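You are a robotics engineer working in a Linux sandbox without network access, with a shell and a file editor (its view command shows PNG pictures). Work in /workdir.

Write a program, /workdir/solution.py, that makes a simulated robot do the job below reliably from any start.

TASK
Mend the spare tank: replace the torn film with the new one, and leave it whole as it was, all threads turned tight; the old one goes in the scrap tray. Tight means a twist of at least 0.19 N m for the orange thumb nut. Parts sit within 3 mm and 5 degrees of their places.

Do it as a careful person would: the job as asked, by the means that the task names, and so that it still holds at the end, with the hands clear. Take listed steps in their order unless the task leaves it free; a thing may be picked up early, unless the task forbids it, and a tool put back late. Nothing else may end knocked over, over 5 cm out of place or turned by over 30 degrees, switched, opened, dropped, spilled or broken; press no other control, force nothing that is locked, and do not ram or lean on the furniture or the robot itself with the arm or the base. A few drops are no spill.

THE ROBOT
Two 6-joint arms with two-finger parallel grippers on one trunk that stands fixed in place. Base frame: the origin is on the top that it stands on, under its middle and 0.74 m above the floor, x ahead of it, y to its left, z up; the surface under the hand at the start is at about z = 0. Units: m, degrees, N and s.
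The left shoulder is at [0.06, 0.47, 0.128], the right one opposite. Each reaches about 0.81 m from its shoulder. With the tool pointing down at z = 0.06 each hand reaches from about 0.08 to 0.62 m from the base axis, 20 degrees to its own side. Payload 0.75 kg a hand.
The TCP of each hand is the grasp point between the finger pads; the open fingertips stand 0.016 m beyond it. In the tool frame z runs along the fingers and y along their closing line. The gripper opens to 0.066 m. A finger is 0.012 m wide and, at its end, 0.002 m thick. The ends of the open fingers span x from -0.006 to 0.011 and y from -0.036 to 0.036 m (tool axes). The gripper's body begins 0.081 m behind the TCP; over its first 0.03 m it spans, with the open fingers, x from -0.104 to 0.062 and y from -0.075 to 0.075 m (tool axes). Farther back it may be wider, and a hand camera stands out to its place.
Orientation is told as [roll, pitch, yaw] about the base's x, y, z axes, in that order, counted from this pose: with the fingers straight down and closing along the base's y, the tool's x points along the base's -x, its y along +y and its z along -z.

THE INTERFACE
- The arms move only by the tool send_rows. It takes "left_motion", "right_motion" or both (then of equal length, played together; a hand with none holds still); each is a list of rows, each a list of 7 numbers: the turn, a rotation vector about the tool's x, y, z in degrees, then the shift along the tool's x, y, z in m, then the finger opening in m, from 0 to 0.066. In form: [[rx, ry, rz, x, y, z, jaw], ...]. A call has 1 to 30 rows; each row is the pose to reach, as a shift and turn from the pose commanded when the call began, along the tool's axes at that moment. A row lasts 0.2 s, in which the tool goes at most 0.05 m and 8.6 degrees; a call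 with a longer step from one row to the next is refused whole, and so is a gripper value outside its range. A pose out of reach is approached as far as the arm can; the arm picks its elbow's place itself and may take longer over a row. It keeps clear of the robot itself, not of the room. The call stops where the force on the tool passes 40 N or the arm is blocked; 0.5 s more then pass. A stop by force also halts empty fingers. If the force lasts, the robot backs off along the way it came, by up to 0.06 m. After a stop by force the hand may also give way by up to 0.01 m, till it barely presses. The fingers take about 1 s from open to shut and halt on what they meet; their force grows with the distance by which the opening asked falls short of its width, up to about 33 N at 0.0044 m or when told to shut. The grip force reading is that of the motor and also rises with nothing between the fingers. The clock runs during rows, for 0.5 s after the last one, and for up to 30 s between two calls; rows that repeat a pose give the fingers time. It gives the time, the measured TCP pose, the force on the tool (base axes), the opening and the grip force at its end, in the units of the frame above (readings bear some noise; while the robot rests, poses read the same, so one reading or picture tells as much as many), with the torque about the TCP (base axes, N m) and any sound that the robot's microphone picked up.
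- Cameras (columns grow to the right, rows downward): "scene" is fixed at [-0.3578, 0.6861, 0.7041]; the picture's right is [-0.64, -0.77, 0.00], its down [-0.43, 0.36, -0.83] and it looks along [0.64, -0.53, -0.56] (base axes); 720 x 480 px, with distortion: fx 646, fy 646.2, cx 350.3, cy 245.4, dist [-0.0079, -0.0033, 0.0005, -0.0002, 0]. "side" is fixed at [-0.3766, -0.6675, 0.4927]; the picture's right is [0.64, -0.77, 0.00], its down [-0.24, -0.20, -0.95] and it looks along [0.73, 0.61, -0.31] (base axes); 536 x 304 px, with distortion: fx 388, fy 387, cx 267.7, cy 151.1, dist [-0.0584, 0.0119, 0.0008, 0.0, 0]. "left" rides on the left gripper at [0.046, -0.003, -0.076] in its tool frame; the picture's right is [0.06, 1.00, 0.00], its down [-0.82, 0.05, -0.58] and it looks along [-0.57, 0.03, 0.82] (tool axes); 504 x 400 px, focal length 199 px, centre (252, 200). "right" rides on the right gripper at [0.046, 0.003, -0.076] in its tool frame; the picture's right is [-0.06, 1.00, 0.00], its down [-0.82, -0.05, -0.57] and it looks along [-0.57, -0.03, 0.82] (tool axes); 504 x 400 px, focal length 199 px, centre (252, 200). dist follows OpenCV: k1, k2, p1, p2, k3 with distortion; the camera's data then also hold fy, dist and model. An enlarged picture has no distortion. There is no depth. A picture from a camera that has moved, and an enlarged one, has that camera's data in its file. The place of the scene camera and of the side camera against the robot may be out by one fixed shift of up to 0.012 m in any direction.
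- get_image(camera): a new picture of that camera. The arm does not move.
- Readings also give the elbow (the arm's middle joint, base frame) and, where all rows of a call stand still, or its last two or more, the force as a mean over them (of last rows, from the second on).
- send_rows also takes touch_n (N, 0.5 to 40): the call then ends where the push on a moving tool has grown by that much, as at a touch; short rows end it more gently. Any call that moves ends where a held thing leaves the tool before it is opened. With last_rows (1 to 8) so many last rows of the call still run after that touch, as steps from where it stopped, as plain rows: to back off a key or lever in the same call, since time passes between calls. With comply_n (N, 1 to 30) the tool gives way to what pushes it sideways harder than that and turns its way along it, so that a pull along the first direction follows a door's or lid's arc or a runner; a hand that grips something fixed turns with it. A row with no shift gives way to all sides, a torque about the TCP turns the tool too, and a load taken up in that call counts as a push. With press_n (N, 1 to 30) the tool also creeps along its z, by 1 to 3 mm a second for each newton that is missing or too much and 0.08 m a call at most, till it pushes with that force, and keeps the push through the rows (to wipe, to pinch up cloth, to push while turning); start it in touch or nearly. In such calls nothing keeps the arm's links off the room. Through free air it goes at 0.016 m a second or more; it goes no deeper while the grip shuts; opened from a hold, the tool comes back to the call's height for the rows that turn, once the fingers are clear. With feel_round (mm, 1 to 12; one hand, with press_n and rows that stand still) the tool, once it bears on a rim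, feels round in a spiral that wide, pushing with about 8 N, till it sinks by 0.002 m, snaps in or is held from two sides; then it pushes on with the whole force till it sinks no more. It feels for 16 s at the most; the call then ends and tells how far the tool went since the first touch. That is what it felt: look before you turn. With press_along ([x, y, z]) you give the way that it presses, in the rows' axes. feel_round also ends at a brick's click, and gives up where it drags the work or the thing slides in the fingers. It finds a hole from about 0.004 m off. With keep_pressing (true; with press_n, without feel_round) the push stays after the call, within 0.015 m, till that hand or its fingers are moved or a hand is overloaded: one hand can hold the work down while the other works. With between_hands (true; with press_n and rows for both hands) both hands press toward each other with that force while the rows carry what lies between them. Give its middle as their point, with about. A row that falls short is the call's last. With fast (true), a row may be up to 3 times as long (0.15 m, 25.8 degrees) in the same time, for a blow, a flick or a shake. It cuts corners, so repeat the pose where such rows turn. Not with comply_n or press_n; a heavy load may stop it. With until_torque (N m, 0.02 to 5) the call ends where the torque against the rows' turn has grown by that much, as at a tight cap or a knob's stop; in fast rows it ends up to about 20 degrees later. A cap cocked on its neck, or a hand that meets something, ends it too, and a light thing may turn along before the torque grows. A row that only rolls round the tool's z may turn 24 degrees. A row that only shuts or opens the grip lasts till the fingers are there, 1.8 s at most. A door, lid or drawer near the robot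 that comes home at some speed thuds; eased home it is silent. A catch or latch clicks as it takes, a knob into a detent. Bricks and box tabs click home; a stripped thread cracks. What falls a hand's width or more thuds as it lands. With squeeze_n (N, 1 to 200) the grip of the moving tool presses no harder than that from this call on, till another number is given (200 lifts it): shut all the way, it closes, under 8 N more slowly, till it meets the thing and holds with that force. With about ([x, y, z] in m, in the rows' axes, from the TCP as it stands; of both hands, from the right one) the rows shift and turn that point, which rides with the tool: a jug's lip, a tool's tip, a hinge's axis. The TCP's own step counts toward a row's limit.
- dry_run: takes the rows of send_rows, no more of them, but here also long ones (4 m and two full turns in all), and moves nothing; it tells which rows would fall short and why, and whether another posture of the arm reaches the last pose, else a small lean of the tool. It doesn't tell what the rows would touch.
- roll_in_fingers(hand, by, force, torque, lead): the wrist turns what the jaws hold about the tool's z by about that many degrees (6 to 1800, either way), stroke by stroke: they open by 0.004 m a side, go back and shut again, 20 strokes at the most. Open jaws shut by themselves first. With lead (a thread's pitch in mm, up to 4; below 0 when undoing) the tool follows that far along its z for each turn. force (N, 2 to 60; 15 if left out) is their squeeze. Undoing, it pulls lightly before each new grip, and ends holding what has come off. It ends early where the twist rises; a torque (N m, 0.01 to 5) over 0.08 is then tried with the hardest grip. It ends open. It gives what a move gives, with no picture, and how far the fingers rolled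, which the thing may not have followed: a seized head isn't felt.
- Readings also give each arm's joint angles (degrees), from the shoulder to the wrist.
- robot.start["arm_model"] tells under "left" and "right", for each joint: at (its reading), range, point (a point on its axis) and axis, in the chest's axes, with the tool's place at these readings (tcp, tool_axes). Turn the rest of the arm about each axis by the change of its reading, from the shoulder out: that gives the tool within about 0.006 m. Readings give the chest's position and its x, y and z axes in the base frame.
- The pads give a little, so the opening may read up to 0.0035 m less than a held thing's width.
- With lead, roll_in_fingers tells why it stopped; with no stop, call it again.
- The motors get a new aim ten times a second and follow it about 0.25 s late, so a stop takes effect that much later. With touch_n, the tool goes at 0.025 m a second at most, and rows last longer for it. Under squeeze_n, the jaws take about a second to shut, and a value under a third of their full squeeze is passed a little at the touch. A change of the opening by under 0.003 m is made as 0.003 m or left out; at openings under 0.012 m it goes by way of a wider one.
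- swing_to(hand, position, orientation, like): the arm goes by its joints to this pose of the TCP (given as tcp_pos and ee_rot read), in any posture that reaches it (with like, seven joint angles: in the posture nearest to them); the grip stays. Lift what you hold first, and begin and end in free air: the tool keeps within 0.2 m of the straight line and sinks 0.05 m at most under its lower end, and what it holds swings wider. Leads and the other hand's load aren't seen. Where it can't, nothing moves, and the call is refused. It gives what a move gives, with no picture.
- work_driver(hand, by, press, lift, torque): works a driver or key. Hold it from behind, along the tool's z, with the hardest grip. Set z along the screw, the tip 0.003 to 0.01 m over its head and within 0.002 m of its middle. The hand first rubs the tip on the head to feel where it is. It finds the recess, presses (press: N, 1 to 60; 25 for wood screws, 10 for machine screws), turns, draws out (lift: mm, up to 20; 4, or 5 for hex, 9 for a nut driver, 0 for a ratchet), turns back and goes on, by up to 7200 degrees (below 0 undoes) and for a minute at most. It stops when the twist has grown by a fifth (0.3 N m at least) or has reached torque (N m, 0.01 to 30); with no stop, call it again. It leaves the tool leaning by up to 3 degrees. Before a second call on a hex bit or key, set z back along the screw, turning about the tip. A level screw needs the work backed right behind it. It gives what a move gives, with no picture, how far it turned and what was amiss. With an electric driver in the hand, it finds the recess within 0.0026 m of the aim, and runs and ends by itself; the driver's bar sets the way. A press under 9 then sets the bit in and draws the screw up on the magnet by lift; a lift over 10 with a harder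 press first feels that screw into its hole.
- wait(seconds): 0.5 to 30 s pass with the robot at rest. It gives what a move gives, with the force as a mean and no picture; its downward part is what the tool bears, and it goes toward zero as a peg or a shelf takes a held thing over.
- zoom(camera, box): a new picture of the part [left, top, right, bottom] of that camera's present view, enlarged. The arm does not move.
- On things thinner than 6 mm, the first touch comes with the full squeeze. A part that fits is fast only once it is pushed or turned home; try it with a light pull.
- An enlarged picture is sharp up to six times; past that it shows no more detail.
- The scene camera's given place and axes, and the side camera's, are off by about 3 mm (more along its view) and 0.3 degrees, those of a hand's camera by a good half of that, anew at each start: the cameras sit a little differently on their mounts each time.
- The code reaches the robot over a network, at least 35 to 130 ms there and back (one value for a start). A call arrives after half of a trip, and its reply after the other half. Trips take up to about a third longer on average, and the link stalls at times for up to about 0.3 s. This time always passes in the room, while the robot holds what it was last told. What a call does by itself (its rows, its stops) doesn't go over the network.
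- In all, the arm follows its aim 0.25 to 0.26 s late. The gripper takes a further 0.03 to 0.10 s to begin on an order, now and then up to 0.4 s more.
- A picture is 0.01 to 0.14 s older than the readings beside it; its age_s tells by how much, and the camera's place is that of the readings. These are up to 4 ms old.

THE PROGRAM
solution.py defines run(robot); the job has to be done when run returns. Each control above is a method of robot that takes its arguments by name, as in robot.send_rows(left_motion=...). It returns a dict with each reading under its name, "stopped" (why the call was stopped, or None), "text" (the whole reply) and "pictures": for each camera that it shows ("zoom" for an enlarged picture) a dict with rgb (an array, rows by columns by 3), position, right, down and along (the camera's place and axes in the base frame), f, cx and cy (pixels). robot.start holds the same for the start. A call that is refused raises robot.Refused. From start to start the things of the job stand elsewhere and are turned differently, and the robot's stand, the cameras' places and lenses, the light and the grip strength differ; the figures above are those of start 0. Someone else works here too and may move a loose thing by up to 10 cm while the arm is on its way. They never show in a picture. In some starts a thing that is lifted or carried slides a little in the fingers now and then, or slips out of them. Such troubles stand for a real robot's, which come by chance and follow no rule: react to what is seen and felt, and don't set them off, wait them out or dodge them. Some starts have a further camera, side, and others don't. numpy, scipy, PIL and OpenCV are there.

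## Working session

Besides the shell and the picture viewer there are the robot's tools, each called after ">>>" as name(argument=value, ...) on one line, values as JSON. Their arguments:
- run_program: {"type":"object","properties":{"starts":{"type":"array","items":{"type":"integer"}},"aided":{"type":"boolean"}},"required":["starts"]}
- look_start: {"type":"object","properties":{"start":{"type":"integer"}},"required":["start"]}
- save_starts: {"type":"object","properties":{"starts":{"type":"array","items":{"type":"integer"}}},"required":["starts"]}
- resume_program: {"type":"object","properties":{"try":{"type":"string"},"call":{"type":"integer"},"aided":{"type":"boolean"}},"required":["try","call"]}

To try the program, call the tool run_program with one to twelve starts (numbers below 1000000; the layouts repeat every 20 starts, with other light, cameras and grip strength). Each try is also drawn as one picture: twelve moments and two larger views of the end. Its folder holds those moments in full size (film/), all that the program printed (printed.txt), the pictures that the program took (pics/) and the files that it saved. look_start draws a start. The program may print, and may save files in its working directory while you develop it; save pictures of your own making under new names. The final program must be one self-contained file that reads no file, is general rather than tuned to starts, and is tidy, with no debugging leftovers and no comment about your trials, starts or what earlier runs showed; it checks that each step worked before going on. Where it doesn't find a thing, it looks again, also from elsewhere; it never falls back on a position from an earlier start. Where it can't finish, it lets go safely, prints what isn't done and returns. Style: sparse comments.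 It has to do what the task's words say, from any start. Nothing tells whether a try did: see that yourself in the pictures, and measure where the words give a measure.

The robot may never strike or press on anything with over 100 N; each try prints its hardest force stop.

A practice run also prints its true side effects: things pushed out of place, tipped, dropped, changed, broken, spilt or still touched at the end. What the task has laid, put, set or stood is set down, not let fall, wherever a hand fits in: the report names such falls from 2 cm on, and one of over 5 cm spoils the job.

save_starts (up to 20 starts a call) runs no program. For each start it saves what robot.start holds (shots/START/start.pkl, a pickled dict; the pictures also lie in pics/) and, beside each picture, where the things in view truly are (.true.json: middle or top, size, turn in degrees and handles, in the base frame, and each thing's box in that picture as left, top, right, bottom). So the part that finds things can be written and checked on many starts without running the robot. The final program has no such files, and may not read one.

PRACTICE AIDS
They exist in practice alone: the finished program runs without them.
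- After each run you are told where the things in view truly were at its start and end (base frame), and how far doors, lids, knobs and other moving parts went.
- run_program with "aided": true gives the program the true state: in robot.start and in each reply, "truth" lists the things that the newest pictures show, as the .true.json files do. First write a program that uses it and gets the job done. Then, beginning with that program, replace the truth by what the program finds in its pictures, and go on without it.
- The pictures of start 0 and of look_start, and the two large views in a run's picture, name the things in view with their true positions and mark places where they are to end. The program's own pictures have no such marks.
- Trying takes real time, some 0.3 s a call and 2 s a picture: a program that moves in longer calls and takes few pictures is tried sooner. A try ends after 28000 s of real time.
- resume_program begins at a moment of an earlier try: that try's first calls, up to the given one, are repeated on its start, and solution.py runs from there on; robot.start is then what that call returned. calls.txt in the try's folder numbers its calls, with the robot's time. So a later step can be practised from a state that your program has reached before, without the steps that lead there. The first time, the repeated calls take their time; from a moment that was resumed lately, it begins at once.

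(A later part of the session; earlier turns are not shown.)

```bash
cd /workdir; ls; ls dev; wc -l dev/*.py; cat dev/build.sh; cat dev/vision.py
```

```text
__pycache__
dev
old
pics
runs
shots
solution.py
start0
tab.py
arm.py
bench.py
build.sh
debug.py
exp6.py
exp7.py
hand.py
job.py
mont.py
parts.py
room.py
t1.py
t2.py
t3.py
t4.py
t5.py
t6.py
t9.py
tools.py
vision.py
  231 dev/arm.py
  202 dev/bench.py
  101 dev/debug.py
   13 dev/exp6.py
   14 dev/exp7.py
   35 dev/hand.py
  193 dev/job.py
   14 dev/mont.py
   44 dev/parts.py
   85 dev/room.py
   33 dev/t1.py
   27 dev/t2.py
   12 dev/t3.py
   27 dev/t4.py
    8 dev/t5.py
   19 dev/t6.py
   25 dev/t9.py
   53 dev/tools.py
  442 dev/vision.py
 1578 total
#!/bin/bash
# [RESUME="'dir',n"] build.sh main.py : dev build with hooks
cd /workdir/dev; cat vision.py parts.py hand.py arm.py room.py bench.py job.py "$@" debug.py > ../solution.py; echo "RESUME = ($RESUME)" >> ../solution.py; python3 -m py_compile ../solution.py
"""Mend the spare tank: nuts off, rim and gasket aside, torn film to scrap, then rebuild with the new film."""
from collections import namedtuple
from itertools import chain, islice, product

import cv2
import numpy as np
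from scipy.linalg import block_diag
from scipy.spatial.transform import Rotation

# ---------------------------------------------------------------- poses

DOWN = np.diag([-1.0, 1.0, -1.0])


def pose(position=(0, 0, 0), rotation=np.eye(3)):
    T = np.eye(4)
    T[:3, :3] = rotation
    T[:3, 3] = position
    return T


def turn(x=0.0, y=0.0, z=0.0):
    return Rotation.from_euler('xyz', [x, y, z], degrees=True).as_matrix()


def flat(x, y, z=0.0, yaw=0.0):
    return pose((x, y, z), turn(z=yaw))


def inv(T):
    return pose(-T[:3, :3].T @ T[:3, 3], T[:3, :3].T)


def apply(T, points):
    return np.asarray(points, float) @ T[:3, :3].T + T[:3, 3]


def rotvec(R):
    return Rotation.from_matrix(R).as_rotvec(degrees=True)


def rotmat(v):
    return Rotation.from_rotvec(v, degrees=True).as_matrix()


def yaw_of(T):
    return float(np.degrees(np.arctan2(T[1, 0] - T[0, 1], T[0, 0] + T[1, 1])))


def tilt_of(T):
    return float(np.degrees(np.arccos(np.clip(T[2, 2], -1, 1))))


def tool_yaw(T):
    return yaw_of(T[:3, :3] @ DOWN)


def down(x, y, z, yaw=0.0):
    return pose((x, y, z), turn(z=yaw) @ DOWN)


def raised(T, by):
    return pose((0, 0, by)) @ T


def wrap(angle, period=360.0):
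    return (angle + period / 2) % period - period / 2


def norm(v):
    return float(np.linalg.norm(v))


def unit(v):
    return v / (np.linalg.norm(v, axis=-1, keepdims=True) + 1e-12)


# ---------------------------------------------------------------- pictures

OTHER, ORANGE, RED, YELLOW, GREEN, WHITE, BLACK, GREY, TABLE, SHEET, STEEL = range(11)


def ramp(x, lo, hi):
    return np.clip((x - lo) / (hi - lo), 0, 1)


def colour_scores(rgb):
    """Membership (0 to 1) of RGB values in each colour class, along a new last axis."""
    shape = rgb.shape[:-1]
    hsv = cv2.cvtColor(rgb.reshape(-1, 1, 3).astype(np.float32), cv2.COLOR_RGB2HSV).reshape(*shape, 3)
    h, s, v = hsv[..., 0], hsv[..., 1], hsv[..., 2]

    def hue(centre, full, none):
        return ramp(np.abs(wrap(h - centre)), none, full)

    out = np.zeros(shape + (11,), np.float32)
    out[..., ORANGE] = hue(22, 9, 15) * ramp(s, 0.3, 0.5) * ramp(v, 45, 70)
    out[..., RED] = hue(-3, 10, 17) * ramp(s, 0.25, 0.45) * ramp(v, 35, 55)
    out[..., YELLOW] = hue(51, 11, 19) * ramp(s, 0.3, 0.5) * ramp(v, 35, 55)
    out[..., GREEN] = hue(132, 28, 42) * ramp(s, 0.18, 0.35) * ramp(v, 25, 45)
    out[..., WHITE] = ramp(s, 0.3, 0.2) * ramp(v, 70, 105)
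    out[..., BLACK] = ramp(np.log(v + 1), 5.2, 4.0) * ramp(s * v, 40, 22)
    out[..., GREY] = ramp(s, 0.32, 0.22) * ramp(v, 45, 65)
    out[..., TABLE] = hue(210, 16, 28) * ramp(s, 0.15, 0.27) * ramp(v, 40, 60)
    out[..., SHEET] = ramp(s, 0.4, 0.28) * ramp(v, 60, 90)
    return out


class View:
    """One picture with its camera; `hidden` marks the pixels that the robot's own fingers cover."""

    def __init__(self, picture):
        self.rgb = np.asarray(picture['rgb'])[..., :3].astype(np.float32)
        self.f, self.centre = picture['f'], np.array([picture['cx'], picture['cy']]) - 0.5
        if picture.get('dist') is not None:
            K = np.array([[self.f, 0, self.centre[0]], [0, picture.get('fy', self.f), self.centre[1]], [0, 0, 1]])
            square = K.copy()
            square[1, 1] = self.f
            self.rgb = cv2.undistort(self.rgb, K, np.array(picture['dist'], float), None, square)
        self.eye = np.array(picture['position'], float)
        self.axes = Rotation.from_matrix([picture['right'], picture['down'], picture['along']]).as_matrix()
        self.size = np.array(self.rgb.shape[1::-1])
        self.hidden = np.zeros(self.rgb.shape[:2], np.uint8)
        self.smooth = cv2.GaussianBlur(self.rgb, (0, 0), 0.6)

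    def move(self, motion):
        self.eye, self.axes = apply(motion, self.eye), self.axes @ motion[:3, :3].T

    def project(self, points):
        q = (np.asarray(points, float) - self.eye) @ self.axes.T
        return q[..., :2] / np.maximum(q[..., 2:], 1e-4) * self.f + self.centre

    def depth(self, points):
        return (np.asarray(points, float) - self.eye) @ self.axes[2]

    def rays(self, pixels):
        q = (np.asarray(pixels, float) - self.centre) / self.f
        return q @ self.axes[:2] + self.axes[2]

    def shows(self, pixels, margin=0.0):
        ok = np.all((pixels >= margin) & (pixels <= self.size - 1 - margin), axis=-1)
        ij = np.clip(np.round(pixels), 0, self.size - 1).astype(int)
        return ok & (self.hidden[ij[..., 1], ij[..., 0]] == 0)

    def sample(self, pixels):
        grid = pixels.reshape(len(pixels), -1, 2).astype(np.float32)
        out = cv2.remap(self.smooth, grid, None, cv2.INTER_LINEAR, borderMode=cv2.BORDER_REPLICATE)
        return out.reshape(pixels.shape[:-1] + (3,))

    def hide(self, shape, T):
        pixels = np.indices(self.hidden.shape).reshape(2, -1)[::-1].T
        hit = np.isfinite(cast(self.eye, self.rays(pixels), [(shape, T)])[0]).reshape(self.hidden.shape)
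        self.hidden |= cv2.dilate(np.uint8(hit), np.ones((7, 7), np.uint8))

    def colour_at(self, points, colour):
        """How far each point of a grid shows in that colour; 0 where the point is out of sight."""
        pixels = self.project(points)
        return colour_scores(self.sample(pixels))[..., colour] * (self.shows(pixels) & (self.depth(points) > 0.02))


# ---------------------------------------------------------------- shapes


class Shape:
    """A rigid part made of coloured boxes and upright cylinders (sizes in mm), with points along its edges.

    An edge point holds its place, its direction, the way to the axis of its rounding, a radius and a colour.
    """

    def __init__(self):
        self.boxes, self.cylinders, self.edges = [], [], np.zeros((0, 11))

    def line(self, a, b, colour, inset=(0, 0, 0), radius=0.0, spacing=0.002):
        n = max(2, int(norm(b - a) / spacing))
        points = a + (b - a) * ((np.arange(n) + 0.5) / n)[:, None]
        self.edges = np.vstack([self.edges, np.c_[points, np.tile([*unit(b - a), *inset, radius, colour], (n, 1))]])

    def box(self, xs, ys, zs, colour, rounding=0.0, spacing=0.002):
        ends = np.sort([xs, ys, zs], axis=1).T / 1000.0
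        self.boxes.append([*ends.ravel(), colour])
        for axis, i, j in np.ndindex(3, 2, 2):
            (a, b), inset = ends.copy(), np.zeros(3)
            for other, k in (((axis + 1) % 3, i), ((axis + 2) % 3, j)):
                a[other] = b[other] = ends[k, other]
                inset[other] = (1 - 2 * k) * rounding / 1000
            self.line(a, b, colour, inset, spacing=spacing)
        return self

    def frame(self, outer, inner, zs, colour):
        for s in (-1, 1):
            self.box((s * inner[0], s * outer[0]), (-outer[1], outer[1]), zs, colour)
            self.box((-inner[0], inner[0]), (s * inner[1], s * outer[1]), zs, colour)
        return self

    def cylinder(self, x, y, r, zs, colour):
        x, y, r, z0, z1 = np.array([x, y, r, *zs]) / 1000.0
        self.cylinders.append([x, y, r, z0, z1, colour])
        a = np.linspace(0, 2 * np.pi, max(24, int(4000 * r)), endpoint=False)
        for z, side in ((z0, -1), (z1, 1)):
            rows = np.broadcast_arrays(x + r * np.cos(a), y + r * np.sin(a), z, -np.sin(a), np.cos(a), *[0] * 5, colour)
            self.edges = np.vstack([self.edges, np.transpose(rows)])
            self.line(np.array([x, y, z0]), np.array([x, y, z1]), colour, radius=side * r, spacing=0.0015)
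        return self

    def bounds(self):
        points, radius = self.edges[:, :3], np.abs(self.edges[:, 9:10]) * (1, 1, 0)
        return (points - radius).min(0), (points + radius).max(0)

    def cast(self, eye, rays):
        """Depth and colour at which each ray first meets the shape, in the shape's own axes."""
        rays = np.where(np.abs(rays) < 1e-9, 1e-9, rays)
        depths, colours = [], []
        for box in self.boxes:
            a, b = (box[:3] - eye) / rays, (box[3:6] - eye) / rays
            near, far = np.minimum(a, b).max(1), np.maximum(a, b).min(1)
            depths.append(np.where((near < far) & (near > 0), near, np.inf))
            colours.append(box[6])
        for x, y, r, z0, z1, colour in self.cylinders:
            o = eye[:2] - (x, y)
            qa, qb = (rays[:, :2] ** 2).sum(1), rays[:, :2] @ o
            root = np.sqrt(np.maximum(qb ** 2 - qa * (o @ o - r * r), 0))
            a, b = (z0 - eye[2]) / rays[:, 2], (z1 - eye[2]) / rays[:, 2]
            near = np.maximum((-qb - root) / qa, np.minimum(a, b))
            far = np.minimum((-qb + root) / qa, np.maximum(a, b))
            depths.append(np.where((near < far) & (near > 0), near, np.inf))
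            colours.append(colour)
        depths = np.array(depths)
        return depths.min(0), np.array(colours, int)[depths.argmin(0)]


class Part:
    """A shape with its pose, and the doubt in that pose (mm and degrees) as a covariance."""

    def __init__(self, name, shape, T, doubt=(0.01,) * 6):
        self.name, self.shape = name, shape
        self.set(T, doubt)

    def set(self, T, doubt):
        self.T, self.cov = T, np.diag(np.square(doubt, dtype=float))

    def loosen(self, doubt):
        self.cov = self.cov + np.diag(np.square(doubt))


def cast(eye, rays, bodies):
    """Depth and colour of the first of the (shape, pose) bodies along each ray."""
    depth, colour = np.full(len(rays), np.inf), np.full(len(rays), OTHER)
    for shape, T in bodies:
        d, c = shape.cast(apply(inv(T), eye), rays @ T[:3, :3])
        first = d < depth
        depth[first], colour[first] = d[first], c[first]
    return depth, colour


def outline(view, bodies):
    """Edge points that should show as a change of colour: place, normal, colour inside and outside, and body."""
    rows = np.vstack([np.c_[apply(T, s.edges[:, :3]), s.edges[:, 3:6] @ T[:3, :3].T, s.edges[:, 6:9] @ T[:3, :3].T,
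                            s.edges[:, 9:], [i] * len(s.edges)] for i, (s, T) in enumerate(bodies)])
    rows = rows[(view.depth(rows[:, :3]) > 0.02) & view.shows(view.project(rows[:, :3]), 3)]
    inset, own, owner = rows[:, 6:9], rows[:, 10].astype(int), rows[:, 11].astype(int)
    across = unit(np.cross(rows[:, 3:6], rows[:, :3] - view.eye))
    points = rows[:, :3] + rows[:, 9:10] * across
    pixels, depth = view.project(points), view.depth(points)
    along = view.project(points + 1e-4 * rows[:, 3:6]) - pixels
    normals = unit(along[:, ::-1] * (1, -1))
    (da, ca), (db, cb) = (cast(view.eye, view.rays(pixels + s * 0.1 * normals), bodies) for s in (-1, 1))
    slack = 0.001 + depth / view.f
    a_is_own = (ca == own) & (np.abs(da - depth) < slack) & (db > depth - slack)
    b_is_own = (cb == own) & (np.abs(db - depth) < slack) & (da > depth - slack)
    keep = (ca != cb) & (a_is_own | b_is_own) & (np.linalg.norm(along, axis=1) > 0.3e-4 * view.f / depth)
    for s, colour in ((-1, ca), (1, cb)):
        keep[keep] = cast(view.eye, view.rays((pixels + s * 1.5 * normals)[keep]), bodies)[1] == colour[keep]
    points += inset - across * (np.sign((across * inset).sum(1)) * np.linalg.norm(inset, axis=1) / 2 ** 0.5)[:, None]
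    beyond = np.where(b_is_own, ca, cb)
    # Steel mirrors its surroundings, so its edge is where the colour behind it ends.
    steel = own == STEEL
    normals[b_is_own != steel] *= -1
    inside = np.where(steel, np.where(beyond == OTHER, TABLE, beyond), own)
    outside = np.where(steel | (beyond == STEEL), OTHER, beyond)
    return points[keep], normals[keep], inside[keep], outside[keep], owner[keep]


def find_edges(view, points, normals, inside, outside, reach):
    """Search along each normal for the expected change of colour; gives the pixels found and their quality."""
    pixels = view.project(points)
    steps = np.arange(-reach - 3, reach + 3.01, 0.5)
    line = pixels[:, None] + steps[None, :, None] * normals[:, None]
    side = normals[:, None, ::-1] * (1, -1)
    profile = (view.sample(line) + view.sample(line + side) + view.sample(line - side)) / 3
    scores = colour_scores(profile)
    n = np.arange(len(points))
    own, beyond = scores[n, :, inside], scores[n, :, outside]
    beyond[outside == OTHER] = 1.0
    strength = np.linalg.norm(profile[:, 7:-3] - profile[:, 3:-7], axis=2)
    colours = ramp(np.maximum(own[:, :-10], own[:, 2:-8]) - np.minimum(own[:, 10:], own[:, 8:-2]), 0.05, 0.6)
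    colours *= (0.4 + 0.6 * beyond[:, 10:]) * view.shows(line[:, 5:-5])
    peak = np.zeros(strength.shape, bool)
    peak[:, 1:-1] = (strength[:, 1:-1] >= strength[:, :-2]) & (strength[:, 1:-1] > strength[:, 2:])
    quality = colours * ramp(strength, 5, 30) * peak
    offsets = steps[5:-5]
    best = np.clip((quality * np.exp(-0.5 * (offsets / reach) ** 2)).argmax(1), 1, len(offsets) - 2)
    a, b, c = strength[n, best - 1], strength[n, best], strength[n, best + 1]
    shift = offsets[best] + 0.5 * np.clip(0.5 * (a - c) / np.minimum(a - 2 * b + c, -1e-6), -0.5, 0.5)
    return pixels + shift[:, None] * normals, quality[n, best]


def search(view, parts, sought, span, step, yaws=(0.0,)):
    """The level motion, from a grid, that best lays the outline of the sought parts on the picture."""
    points, normals, inside, _, owner = outline(view, [(p.shape, p.T) for p in parts])
    pick = np.flatnonzero(np.array([p in sought for p in parts])[owner] & (inside != TABLE))
    if len(pick) < 6:
        return np.eye(4)
    pick = pick[::1 + len(pick) // 400]
    points, normals, inside = points[pick], normals[pick], inside[pick]
    grid = np.arange(-round(span / step), round(span / step) + 1) * step
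    about = points.mean(0)
    turns = [pose(about) @ flat(0, 0, 0, yaw) @ pose(-about) for yaw in yaws]
    motions = np.array([pose((x, y, 0)) @ T for T in turns for x in grid for y in grid])
    gap = max(1.0, step * view.f / np.median(view.depth(points)))
    maps = cv2.GaussianBlur(colour_scores(view.smooth), (0, 0), gap)
    pixels = view.project(np.einsum('mij,nj->mni', motions[:, :3, :3], points) + motions[:, None, :3, 3])
    a, b = (np.clip(np.round(pixels + s * gap * normals), 0, view.size - 1).astype(int) for s in (-1, 1))
    change = maps[a[..., 1], a[..., 0], inside] - maps[b[..., 1], b[..., 0], inside]
    total = (change * view.shows(pixels) * np.where(inside >= BLACK, 0.3, 1.0)).sum(1)
    total *= 1 - 0.05 * np.linalg.norm(motions[:, :3, :3] @ about + motions[:, :3, 3] - about, axis=1) / span
    return motions[total.argmax()] if total.max() > 0 else np.eye(4)


class Fit:
    """Lays the edges of the parts on pictures from one place, moving each part as far as its doubt allows.

    With an arm, its camera may be off as well. `reaches` are the search distances in mm, round by round;
    `first` gives some parts, or under the arm all that it does not hold, a motion to begin with.
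    """

    def __init__(self, views, parts, reaches=(4, 2, 1, 1), arm=None, first=None, edges=outline):
        self.views, self.parts, self.arm = views, list(parts), arm
        self.movers = self.parts + [arm] * bool(arm)
        self.held = [bool(arm) and p is arm.held for p in self.movers]
        self.pivots = np.array([(arm if held else p).T[:3, 3] for p, held in zip(self.movers, self.held)])
        self.x = np.zeros((len(self.movers), 6))
        for i, mover in enumerate(self.movers):
            M = (first or {}).get(mover, np.eye(4))
            self.x[i] = *(apply(M, self.pivots[i]) - self.pivots[i]) * 1000, *rotvec(M[:3, :3])
        self.prior = block_diag(*[np.linalg.inv(p.cov) for p in self.movers])
        for reach in reaches:
            found = [self.match(view, reach, edges) for view in views]
            for step in range(5):
                self.improve(found, 0.6 ** (step + 1))

    def motion(self, i):
        R = rotmat(self.x[i, 3:])
        return pose(self.pivots[i] + self.x[i, :3] / 1000 - R @ self.pivots[i], R)

    def apparent(self, i):
        return self.motion(-1) @ self.motion(i) if self.arm and not self.held[i] else self.motion(i)

    def match(self, view, reach, edges):
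        motions = [self.apparent(i) for i in range(len(self.parts))]
        points, normals, inside, outside, owner = edges(view, [(p.shape, M @ p.T) for p, M in zip(self.parts, motions)])
        found = []
        for i in np.unique(owner):
            own = owner == i
            scale = view.f / 1000 / np.median(view.depth(points[own]))
            pixels = round(float(np.clip(reach * scale, 2, 60)))
            seen, quality = find_edges(view, points[own], normals[own], inside[own], outside[own], pixels)
            found.append((i, apply(inv(motions[i]), points[own]), normals[own], seen, quality, pixels, scale))
        return found

    def improve(self, found, tightness):
        self.H, g = self.prior.copy(), -self.prior @ self.x.ravel()
        self.matched, self.expected = np.zeros((2, len(self.parts)), int)
        for view, matches in zip(self.views, found):
            for i, points, normals, seen, quality, pixels, scale in matches:
                P = apply(self.apparent(i), points)
                now = view.project(P)
                error = ((seen - now) * normals).sum(1)
                lean = (normals * (now - view.centre)).sum(1, keepdims=True) / view.f
                slope = (normals @ view.axes[:2] - lean * view.axes[2]) * (view.f / view.depth(P))[:, None]
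                movers = [i] + [len(self.parts)] * (bool(self.arm) and not self.held[i])
                levers = [P - self.pivots[k] - self.x[k, :3] / 1000 for k in movers]
                J = np.hstack([np.c_[slope / 1000, np.radians(np.cross(lever, slope))] for lever in levers])
                noise = max(0.6, 0.12 * scale, pixels * tightness)
                weight = quality * (quality > 0.25) / (1 + (error / noise) ** 2) ** 2 / (2.5 * noise) ** 2
                columns = (6 * np.array(movers)[:, None] + np.arange(6)).ravel()
                self.H[np.ix_(columns, columns)] += J.T @ (J * weight[:, None])
                g[columns] += J.T @ (weight * error)
                self.matched[i] += ((quality > 0.25) & (np.abs(error) < max(1.0, 0.4 * scale))).sum()
                self.expected[i] += len(P)
        self.x += np.linalg.solve(self.H, g).reshape(-1, 6)

    def count(self, *parts):
        return sum(self.matched[self.parts.index(p)] for p in parts)

    def share(self, *parts):
        """The share of these parts' edges that lie where the pictures show them."""
        return self.count(*parts) / max(1, sum(self.expected[self.parts.index(p)] for p in parts))

    def accept(self):
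        back = inv(self.motion(-1)) if self.arm else np.eye(4)
        cov = np.linalg.inv(self.H)
        for i, mover in enumerate(self.movers):
            mover.cov = cov[6 * i:6 * i + 6, 6 * i:6 * i + 6]
            if mover is self.arm:
                mover.correct(back)
            elif self.held[i]:
                self.arm.hold = inv(self.arm.T) @ self.motion(i) @ mover.T
            else:
                mover.T = self.motion(i) @ mover.T
        for view in self.views:
            view.move(back)


CELL = 0.004


def level_grid(centre, half, z=0.0):
    xs, ys = (c + CELL * np.arange(-round(h / CELL), round(h / CELL) + 1) for c, h in zip(centre, half))
    return np.stack(np.broadcast_arrays(xs[None, :], ys[:, None], z), axis=-1)


def spot(views, bodies, colours, near, within, yaws, keep=3, on_table=False):
    """The likeliest places of a level group of bodies, by their coloured faces: [(score, pose), ...]."""
    half = 0.025 + max(np.linalg.norm(apply(T, shape.edges[:, :3])[:, :2], axis=1).max() for shape, T in bodies)
    plan, eye = level_grid((0, 0), (half, half)), np.array([0, 0, 10.0])
    depth, colour = (a.reshape(plan.shape[:2]) for a in cast(eye, plan.reshape(-1, 3) - eye, bodies))
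    middle, total = (len(plan) - 1) / 2, 0.0
    for c in colours:
        mask = np.float32(colour == c)
        ring = cv2.dilate(mask, np.ones((9, 9))) - cv2.dilate(mask, np.ones((3, 3)))
        kernel = mask / mask.sum() - ring / ring.sum()
        grid = level_grid(near, np.add(within, half), eye[2] * (1 - np.median(depth[colour == c])))
        image = np.mean([v.colour_at(grid, c) - on_table * v.colour_at(grid, TABLE) for v in views], axis=0)
        turned = (cv2.warpAffine(kernel, cv2.getRotationMatrix2D((middle, middle), -yaw, 1), mask.shape) for yaw in yaws)
        total = total + np.array([cv2.filter2D(np.float32(image), -1, k, borderType=cv2.BORDER_CONSTANT) for k in turned])
    best = total.max(0) / len(colours) * np.all(np.abs(grid[..., :2] - near) <= within, axis=-1)
    found = []
    for _ in range(keep):
        at = np.unravel_index(best.argmax(), best.shape)
        found.append((float(best[at]), flat(*grid[at][:2], 0, yaws[total[:, at[0], at[1]].argmax()])))
        best[np.linalg.norm(grid - grid[at], axis=-1) < 0.6 * half] = 0
    return found
```

```bash
cd /workdir; cat dev/parts.py dev/hand.py dev/arm.py
```

```text
# ---------------------------------------------------------------- the things (mm; x across the tank, y along it)

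OUTER, INNER = (56, 83), (41, 68)
CORNERS = [(-1, -1), (1, -1), (1, 1), (-1, 1)]


def film_shape(colour):
    shape = Shape().frame(OUTER, INNER, (0, 4), colour).box((-41, 41), (-68, 68), (1.5, 2), SHEET)
    for s in (-1, 1):
        shape.box((-15, 15), (s * 87, s * 99), (0, 20), colour, 1.5).box((-15, 15), (s * 83, s * 88), (0, 4), colour)
    return shape


OLD_FILM, NEW_FILM = film_shape(YELLOW), film_shape(GREEN)
GASKET = Shape().frame(OUTER, INNER, (0, 3), RED)
RIM = Shape().frame(OUTER, INNER, (0, 20), BLACK)
NUT = Shape().cylinder(0, 0, 13.3, (5, 15), ORANGE).cylinder(0, 0, 6, (0, 5), ORANGE)
PLATE = Shape().frame(OUTER, INNER, (7.99, 8), STEEL)
STOPS = Shape()
for sx, sy in CORNERS:
    PLATE.cylinder(sx * 48.5, sy * 75.5, 3, (8, 47.3), STEEL).cylinder(sx * 48.5, sy * 75.5, 2.2, (47.3, 48), STEEL)
    STOPS.box((sx * 28, sx * 72.5), (sy * 83.7, sy * 99.4), (0, 7), WHITE, 1.0)
    STOPS.box((sx * 56.7, sx * 72.5), (sy * 50, sy * 84.7), (0, 7), WHITE, 1.0)
for sx in (-1, 1):
    GASKET.box((sx * 60, sx * 72), (-15, 15), (0, 18), RED, 1.5).box((sx * 56, sx * 61), (-15, 15), (0, 3), RED)
TRAY = Shape().box((-90, 90), (-130, 130), (0, 30), GREY, spacing=0.005)
LEAFLET = Shape().box((0, 305), (-210, 210), (-2, 0), WHITE, spacing=0.005)
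LEAFLET_FOOT = Shape().box((0, 30), (-210, 210), (0, 2), WHITE, spacing=0.02)
LEAFLET_SLOPE = pose(rotation=turn(y=-60.2))
KEEP_CLEAR = Shape().box((-90, 90), (-120, 120), (0, 50), OTHER, spacing=0.05)
COLOURS = {OLD_FILM: YELLOW, NEW_FILM: GREEN, GASKET: RED, RIM: BLACK, NUT: ORANGE, TRAY: GREY}

# How each thing is taken: the tool's poses on it, the opening before and in the grip, and its play there (tool axes).
Grip = namedtuple('Grip', 'holds jaw width play')
FILM_GRIP = Grip([down(0, s * 0.093, 0.022, yaw) for s in (-1, 1) for yaw in (0, 180)], 0.028, 0.012, (2, 0.3, 2, 2, 3, 0.7))
GRIPS = {
    OLD_FILM: FILM_GRIP,
    NEW_FILM: FILM_GRIP,
    GASKET: FILM_GRIP._replace(holds=[down(s * 0.066, 0, 0.021, yaw) for s in (-1, 1) for yaw in (-90, 90)]),
    RIM: Grip([down(sx * 0.0485, sy * 0.026, 0.021, -90 * sy) for sx, sy in CORNERS], 0.03, 0.015, (2, 0.4, 2, 3, 3, 0.7)),
    NUT: Grip([down(0, 0, 0.019, yaw) for yaw in range(0, 360, 30)], 0.04, 0.026, (2, 0.3, 1.5, 0.7, 3, 0.1)),
}


# ---------------------------------------------------------------- the fingers as their camera sees them

# Outline of one shut finger in the tool frame: the tip's two corners, then round the blade and its knuckle.
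FINGER = np.array([[8.4, -0.1, 15.5], [-1.9, -0.2, 15.5], [-26.6, 6.8, -51.7], [-38, 12, -63], [-12, 2, -75],
                   [11, 39, -69], [29, 22, -54], [31, 18, -52], [19.2, 22.2, -35.5]]) / 1000


def finger(T, opening, side):
    return apply(T, (FINGER + (0, opening / 2, 0)) * (1, side, 1))


def hide_fingers(view, T, opening):
    for side in (-1, 1):
        polygon = np.clip(view.project(finger(T, opening, side)), -2e4, 2e4)
        cv2.fillPoly(view.hidden, [np.round(polygon).astype(np.int32)], 1)
    grow = 2 * round(view.f / 90) + 1
    view.hidden = cv2.dilate(view.hidden, np.ones((grow, grow), np.uint8))


def finger_edges(view, bodies):
    opening, T = bodies[0]
    points, normals = [], []
    for side in (-1, 1):
        corners = finger(T, opening, side)
        middle = view.project(0.35 * (corners[0] + corners[1]) + 0.15 * (corners[2] + corners[-1]))
        for a, b, start, end in ((0, 1, 0.15, 0.85), (1, 2, 0.03, 0.45), (0, -1, 0.03, 0.4)):
            line = corners[a] + (corners[b] - corners[a]) * np.linspace(start, end, 30)[:, None]
            first, last = view.project(line[[0, -1]])
            normal = unit(last - first)[::-1] * (1, -1)
            points += list(line)
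            normals += [normal * np.sign(normal @ (first - middle))] * len(line)
    seen = view.shows(view.project(points), 4)
    return np.array(points)[seen], np.array(normals)[seen], *(np.full(seen.sum(), v) for v in (BLACK, OTHER, 0))


# ---------------------------------------------------------------- the arms

JOINTS = [0, 1, 3, 4, 5, 6]
WIDE = 0.066
DEAD_BAND = np.array([0.3, 0.66, 0.36, 0.1, 0.03, 0.24])
SCATTER = np.array([0.08, 0.09, 0.12, 0.11, 0.16, 0.11])
DROOP = np.array([0, 150, 150, 0, 0, 0])


class Chain:
    """An arm's kinematics in the base frame; joint angles in degrees."""

    def __init__(self, model, chest):
        self.at = np.array(model['at'])[JOINTS]
        self.range = np.array(model['range'])[JOINTS]
        self.points = apply(chest, np.array(model['point'])[JOINTS])
        self.axes = unit(np.array(model['axis'])[JOINTS]) @ chest[:3, :3].T
        self.tool = chest @ pose(model['tcp'], Rotation.from_matrix(np.array(model['tool_axes']).T).as_matrix())

    def forward(self, q):
        T, axes, points = np.eye(4), [], []
        for R, axis, point in zip(rotmat(self.axes * (q - self.at)[:, None]), self.axes, self.points):
            axes.append(T[:3, :3] @ axis)
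            points.append(apply(T, point))
            T = T @ pose(point - R @ point, R)
        T = T @ self.tool
        return T, np.c_[np.cross(axes, T[:3, 3] - np.array(points)) * np.pi / 180, axes].T

    def inverse(self, goal, q):
        q = np.array(q, float)
        for _ in range(40):
            T, J = self.forward(q)
            error = np.r_[goal[:3, 3] - T[:3, 3], rotvec(goal[:3, :3] @ T[:3, :3].T)]
            step = np.linalg.lstsq(J, error, rcond=None)[0]
            q += step / max(1.0, np.abs(step).max() / 15)
            if np.abs(step).max() < 1e-3:
                break
        return q


class Arm:
    """One arm. Each joint droops, and trails its command by a dead band, which every motion here takes up first.

    A Kalman filter follows what is left of the joints' sag and the commanded pose, which cannot be read.
    """

    def __init__(self, robot, side):
        self.robot, self.side = robot, side
        start = robot.start
        chest = pose(start['chest position'], Rotation.from_matrix(np.array(start['chest axes']).T).as_matrix())
        self.chain = Chain(start['arm_model'][side], chest)
        self.bias, self.shift, self.cov = np.eye(3), np.zeros(3), np.diag([25.0] * 3 + [9.0] * 3)
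        self.held, self.hold, self.calibrated = None, np.eye(4), False
        self.sag, self.way, self.filter = np.zeros(6), np.zeros(6), np.eye(12) * 0.05
        self.read(start)
        self.anchor(self.aim(self.q), 0.004, 0.7)
        self.jaw = min(self.opening, WIDE)
        self.sign = 1 if side == 'left' else -1
        axes = [[0.0595 * self.sign, 0.9982, 0], [-0.8165, 0.0487 * self.sign, -0.575], [-0.574, 0.034 * self.sign, 0.818]]
        self.mount = pose((0.046, -0.003 * self.sign, -0.076), Rotation.from_matrix(np.transpose(axes)).as_matrix())

    @property
    def T(self):
        """Where the tool is: its readings, with the offset that its camera last found."""
        return pose(self.raw[:3, 3] + self.shift, self.bias @ self.raw[:3, :3])

    def read(self, reply):
        self.raw = pose(reply[self.side + '_tcp_pos'], turn(*reply[self.side + '_ee_rot']) @ DOWN)
        self.q = self.chain.inverse(self.raw, np.array(reply[self.side + '_joint angles'])[JOINTS])
        self.opening = reply[self.side + '_opening']
        self.torque = reply[self.side + '_wrist_torque'][2]
        if self.held:
            self.held.T = self.T @ self.hold

    def correct(self, motion):
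        T = motion @ self.T
        self.bias, self.shift = T[:3, :3] @ self.raw[:3, :3].T, T[:3, 3] - self.raw[:3, 3]
        if self.held:
            self.held.T = T @ self.hold

    def heading(self, T):
        x, y = T[:2, 3] - self.chain.points[0, :2]
        return np.degrees(np.arctan2(y, x))

    def twist(self, T):
        """The wrist's turn from the middle of its range."""
        return wrap(tool_yaw(T) - self.heading(T))

    def spare(self, T):
        """How far (m) the pose is from the ends of the arm's reach and of the wrist's turn."""
        shoulder, elbow, wrist = self.chain.points[[1, 2, 4]]
        out = apply(T @ inv(self.chain.tool), wrist) - shoulder
        longest = norm(elbow - shoulder) + norm(wrist - elbow)
        return min(longest - norm(out), norm(out[:2]) - 0.12, (172 - abs(self.twist(T))) / 1000)

    def swing(self, A, B):
        """The change of yaw from A to B, the way that the wrist can go."""
        return self.heading(B) + self.twist(B) - self.heading(A) - self.twist(A)

    def blend(self, A, B, share):
        spin = self.swing(A, B)
        lean = rotvec(A[:3, :3].T @ turn(z=-spin) @ B[:3, :3])
        return pose(A[:3, 3] + (B - A)[:3, 3] * share, turn(z=spin * share) @ A[:3, :3] @ rotmat(lean * share))

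    def between(self, A, B, step, angle=5.5):
        """Poses from A (left out) to B that slow down at the end."""
        turning = abs(self.swing(A, B)) + np.degrees(norm((B - A)[:3, 2]))
        steps = np.r_[np.ones(int(max(norm((B - A)[:3, 3]) / step, turning / angle) + 0.1)), 0.55, 0.25, 0.1]
        return [self.blend(A, B, share) for share in np.cumsum(steps) / steps.sum()]

    def joints(self, T, near):
        return self.chain.inverse(pose(T[:3, 3] - self.shift, self.bias.T @ T[:3, :3]), near)

    def aim(self, q):
        return self.chain.forward(q + self.way * DEAD_BAND + DROOP * self.chain.forward(q)[1][2] + self.sag)[0]

    def anchor(self, command, metres, degrees):
        self.command = command
        self.filter = block_diag(self.filter[:6, :6], np.eye(3) * metres ** 2, np.eye(3) * degrees ** 2)

    def learn(self, wanted, travel):
        change = np.eye(12)
        change[6:9, 9:] = np.radians(np.cross(travel, np.eye(3)))
        P = change @ self.filter @ change.T + np.diag([0.002 + 0.05 * norm(travel)] * 6 + [0] * 6)
        H = np.c_[-np.eye(6), np.linalg.inv(self.chain.forward(self.q)[1])]
        gain = P @ H.T @ np.linalg.inv(H @ P @ H.T + np.diag(SCATTER ** 2 + (self.way == 0)))
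        x = gain @ np.clip(self.q - wanted, -2, 2)
        self.sag, self.filter = self.sag + x[:6], P - gain @ H @ P
        self.command = pose(self.command[:3, 3] + x[6:9], rotmat(x[9:]) @ self.command[:3, :3])

    def send(self, rows, **options):
        """Play rows, each a pose relative to the commanded one and an opening; gives why they were stopped."""
        before, self.jaw = self.raw, rows[-1][1]
        numbers = [[float(v) for v in (*rotvec(T[:3, :3]), *T[:3, 3], jaw)] for T, jaw in rows]
        reply = self.robot.send_rows(**{self.side + '_motion': numbers}, **options)
        self.read(reply)
        travel, turned = norm(self.raw[:3, 3] - before[:3, 3]), abs(wrap(tool_yaw(self.raw) - tool_yaw(before)))
        self.cov = self.cov + np.diag([0.02 + 40 * travel + 0.01 * turned] * 3 + [2 * travel + 0.002 * turned] * 3)
        if reply['stopped']:
            self.anchor(self.aim(self.q), 0.004, 0.7)
        else:
            self.command = self.command @ rows[-1][0]
        return reply['stopped']

    def follow(self, path, jaw=None, **options):
        """Go through the poses, one a row; gives why the motion was stopped, or None."""
        jaw = self.jaw if jaw is None else jaw
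        for first in range(0, len(path), 30):
            origin, q, last, rows = self.command, self.q, self.q.copy(), []
            for T in path[first:first + 30]:
                q = self.joints(T, q)
                moves = np.abs(q - last) > 0.03
                self.way[moves], last[moves] = np.sign(q - last)[moves], q[moves]
                rows.append((inv(origin) @ self.aim(q), jaw))
            stopped = self.send(rows, **options)
            if stopped:
                return stopped
            if first + 30 >= len(path):
                self.learn(q, self.command[:3, 3] - origin[:3, 3])
        return None

    def move(self, goal, jaw=None, step=0.03, **options):
        return self.follow(self.between(self.T, goal, step), jaw, **options)

    def miss(self, goal):
        """How far the tool is from the goal; a degree counts as 0.002 m."""
        return max(norm(goal[:3, 3] - self.T[:3, 3]), 0.002 * norm(rotvec(goal[:3, :3].T @ self.T[:3, :3])))

    def settle(self, goal, within, jaw=None, step=0.03):
        """Move through free air until the readings agree with the goal."""
        for _ in range(4):
            stopped = self.move(goal, jaw, step)
            if stopped or self.miss(goal) < within:
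                return stopped
        return None

    def grip(self, jaw):
        return self.send([(np.eye(4), jaw)] * 2)

    def spin(self, start, steps, pace=23.5, **options):
        """Wrist turns from a pose, anticlockwise as seen from above, each with its opening: [(degrees, opening), ...]."""
        self.way[:] = 0
        origin = inv(self.command) @ self.aim(self.joints(start, self.q))
        rows, at, jaw = [], 0.0, self.jaw
        for by, opening in steps:
            n = int(np.ceil(abs(by) / pace))
            rows += [(origin @ flat(0, 0, 0, -at - by * k / n), opening) for k in range(opening == jaw, n + 1)]
            at, jaw = at + by, opening
        return self.send(rows, **options)

    def picture(self, box=None):
        if box is None:
            view = View(self.robot.get_image(camera=self.side)['pictures'][self.side])
        else:
            view = View(self.robot.zoom(camera=self.side, box=[int(v) for v in box])['pictures']['zoom'])
        camera = self.T @ self.mount
        view.eye, view.axes = camera[:3, 3], camera[:3, :3].T
        return view

    def look(self, box=None):
        view = self.picture(box)
        hide_fingers(view, self.T, self.opening)
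        return view

    def calibrate(self):
        """Find how the camera sits on its mount, from the open fingertips in its picture."""
        fingers = Part('fingers', self.opening, self.T, (3, 3, 3, 0.2, 0.2, 0.2))
        fit = Fit([self.picture((140, 110, 364, 288))], [fingers], (5, 3, 1, 1), edges=finger_edges)
        self.calibrated = fit.share(fingers) > 0.7
        if self.calibrated:
            self.mount = inv(self.T) @ inv(fit.motion(0)) @ self.T @ self.mount


class Camera:
    """A fixed camera, whose given place is corrected against the tank."""
    held = None

    def __init__(self, robot, name):
        self.robot, self.name, self.motion = robot, name, np.eye(4)
        self.first = View(robot.start['pictures'][name])
        self.T, self.cov = pose(self.first.eye), np.diag([100.0] * 3 + [0.16] * 3)

    def correct(self, motion):
        self.motion = motion @ self.motion

    def look(self):
        view = View(self.robot.get_image(camera=self.name)['pictures'][self.name])
        view.move(self.motion)
        return view
```

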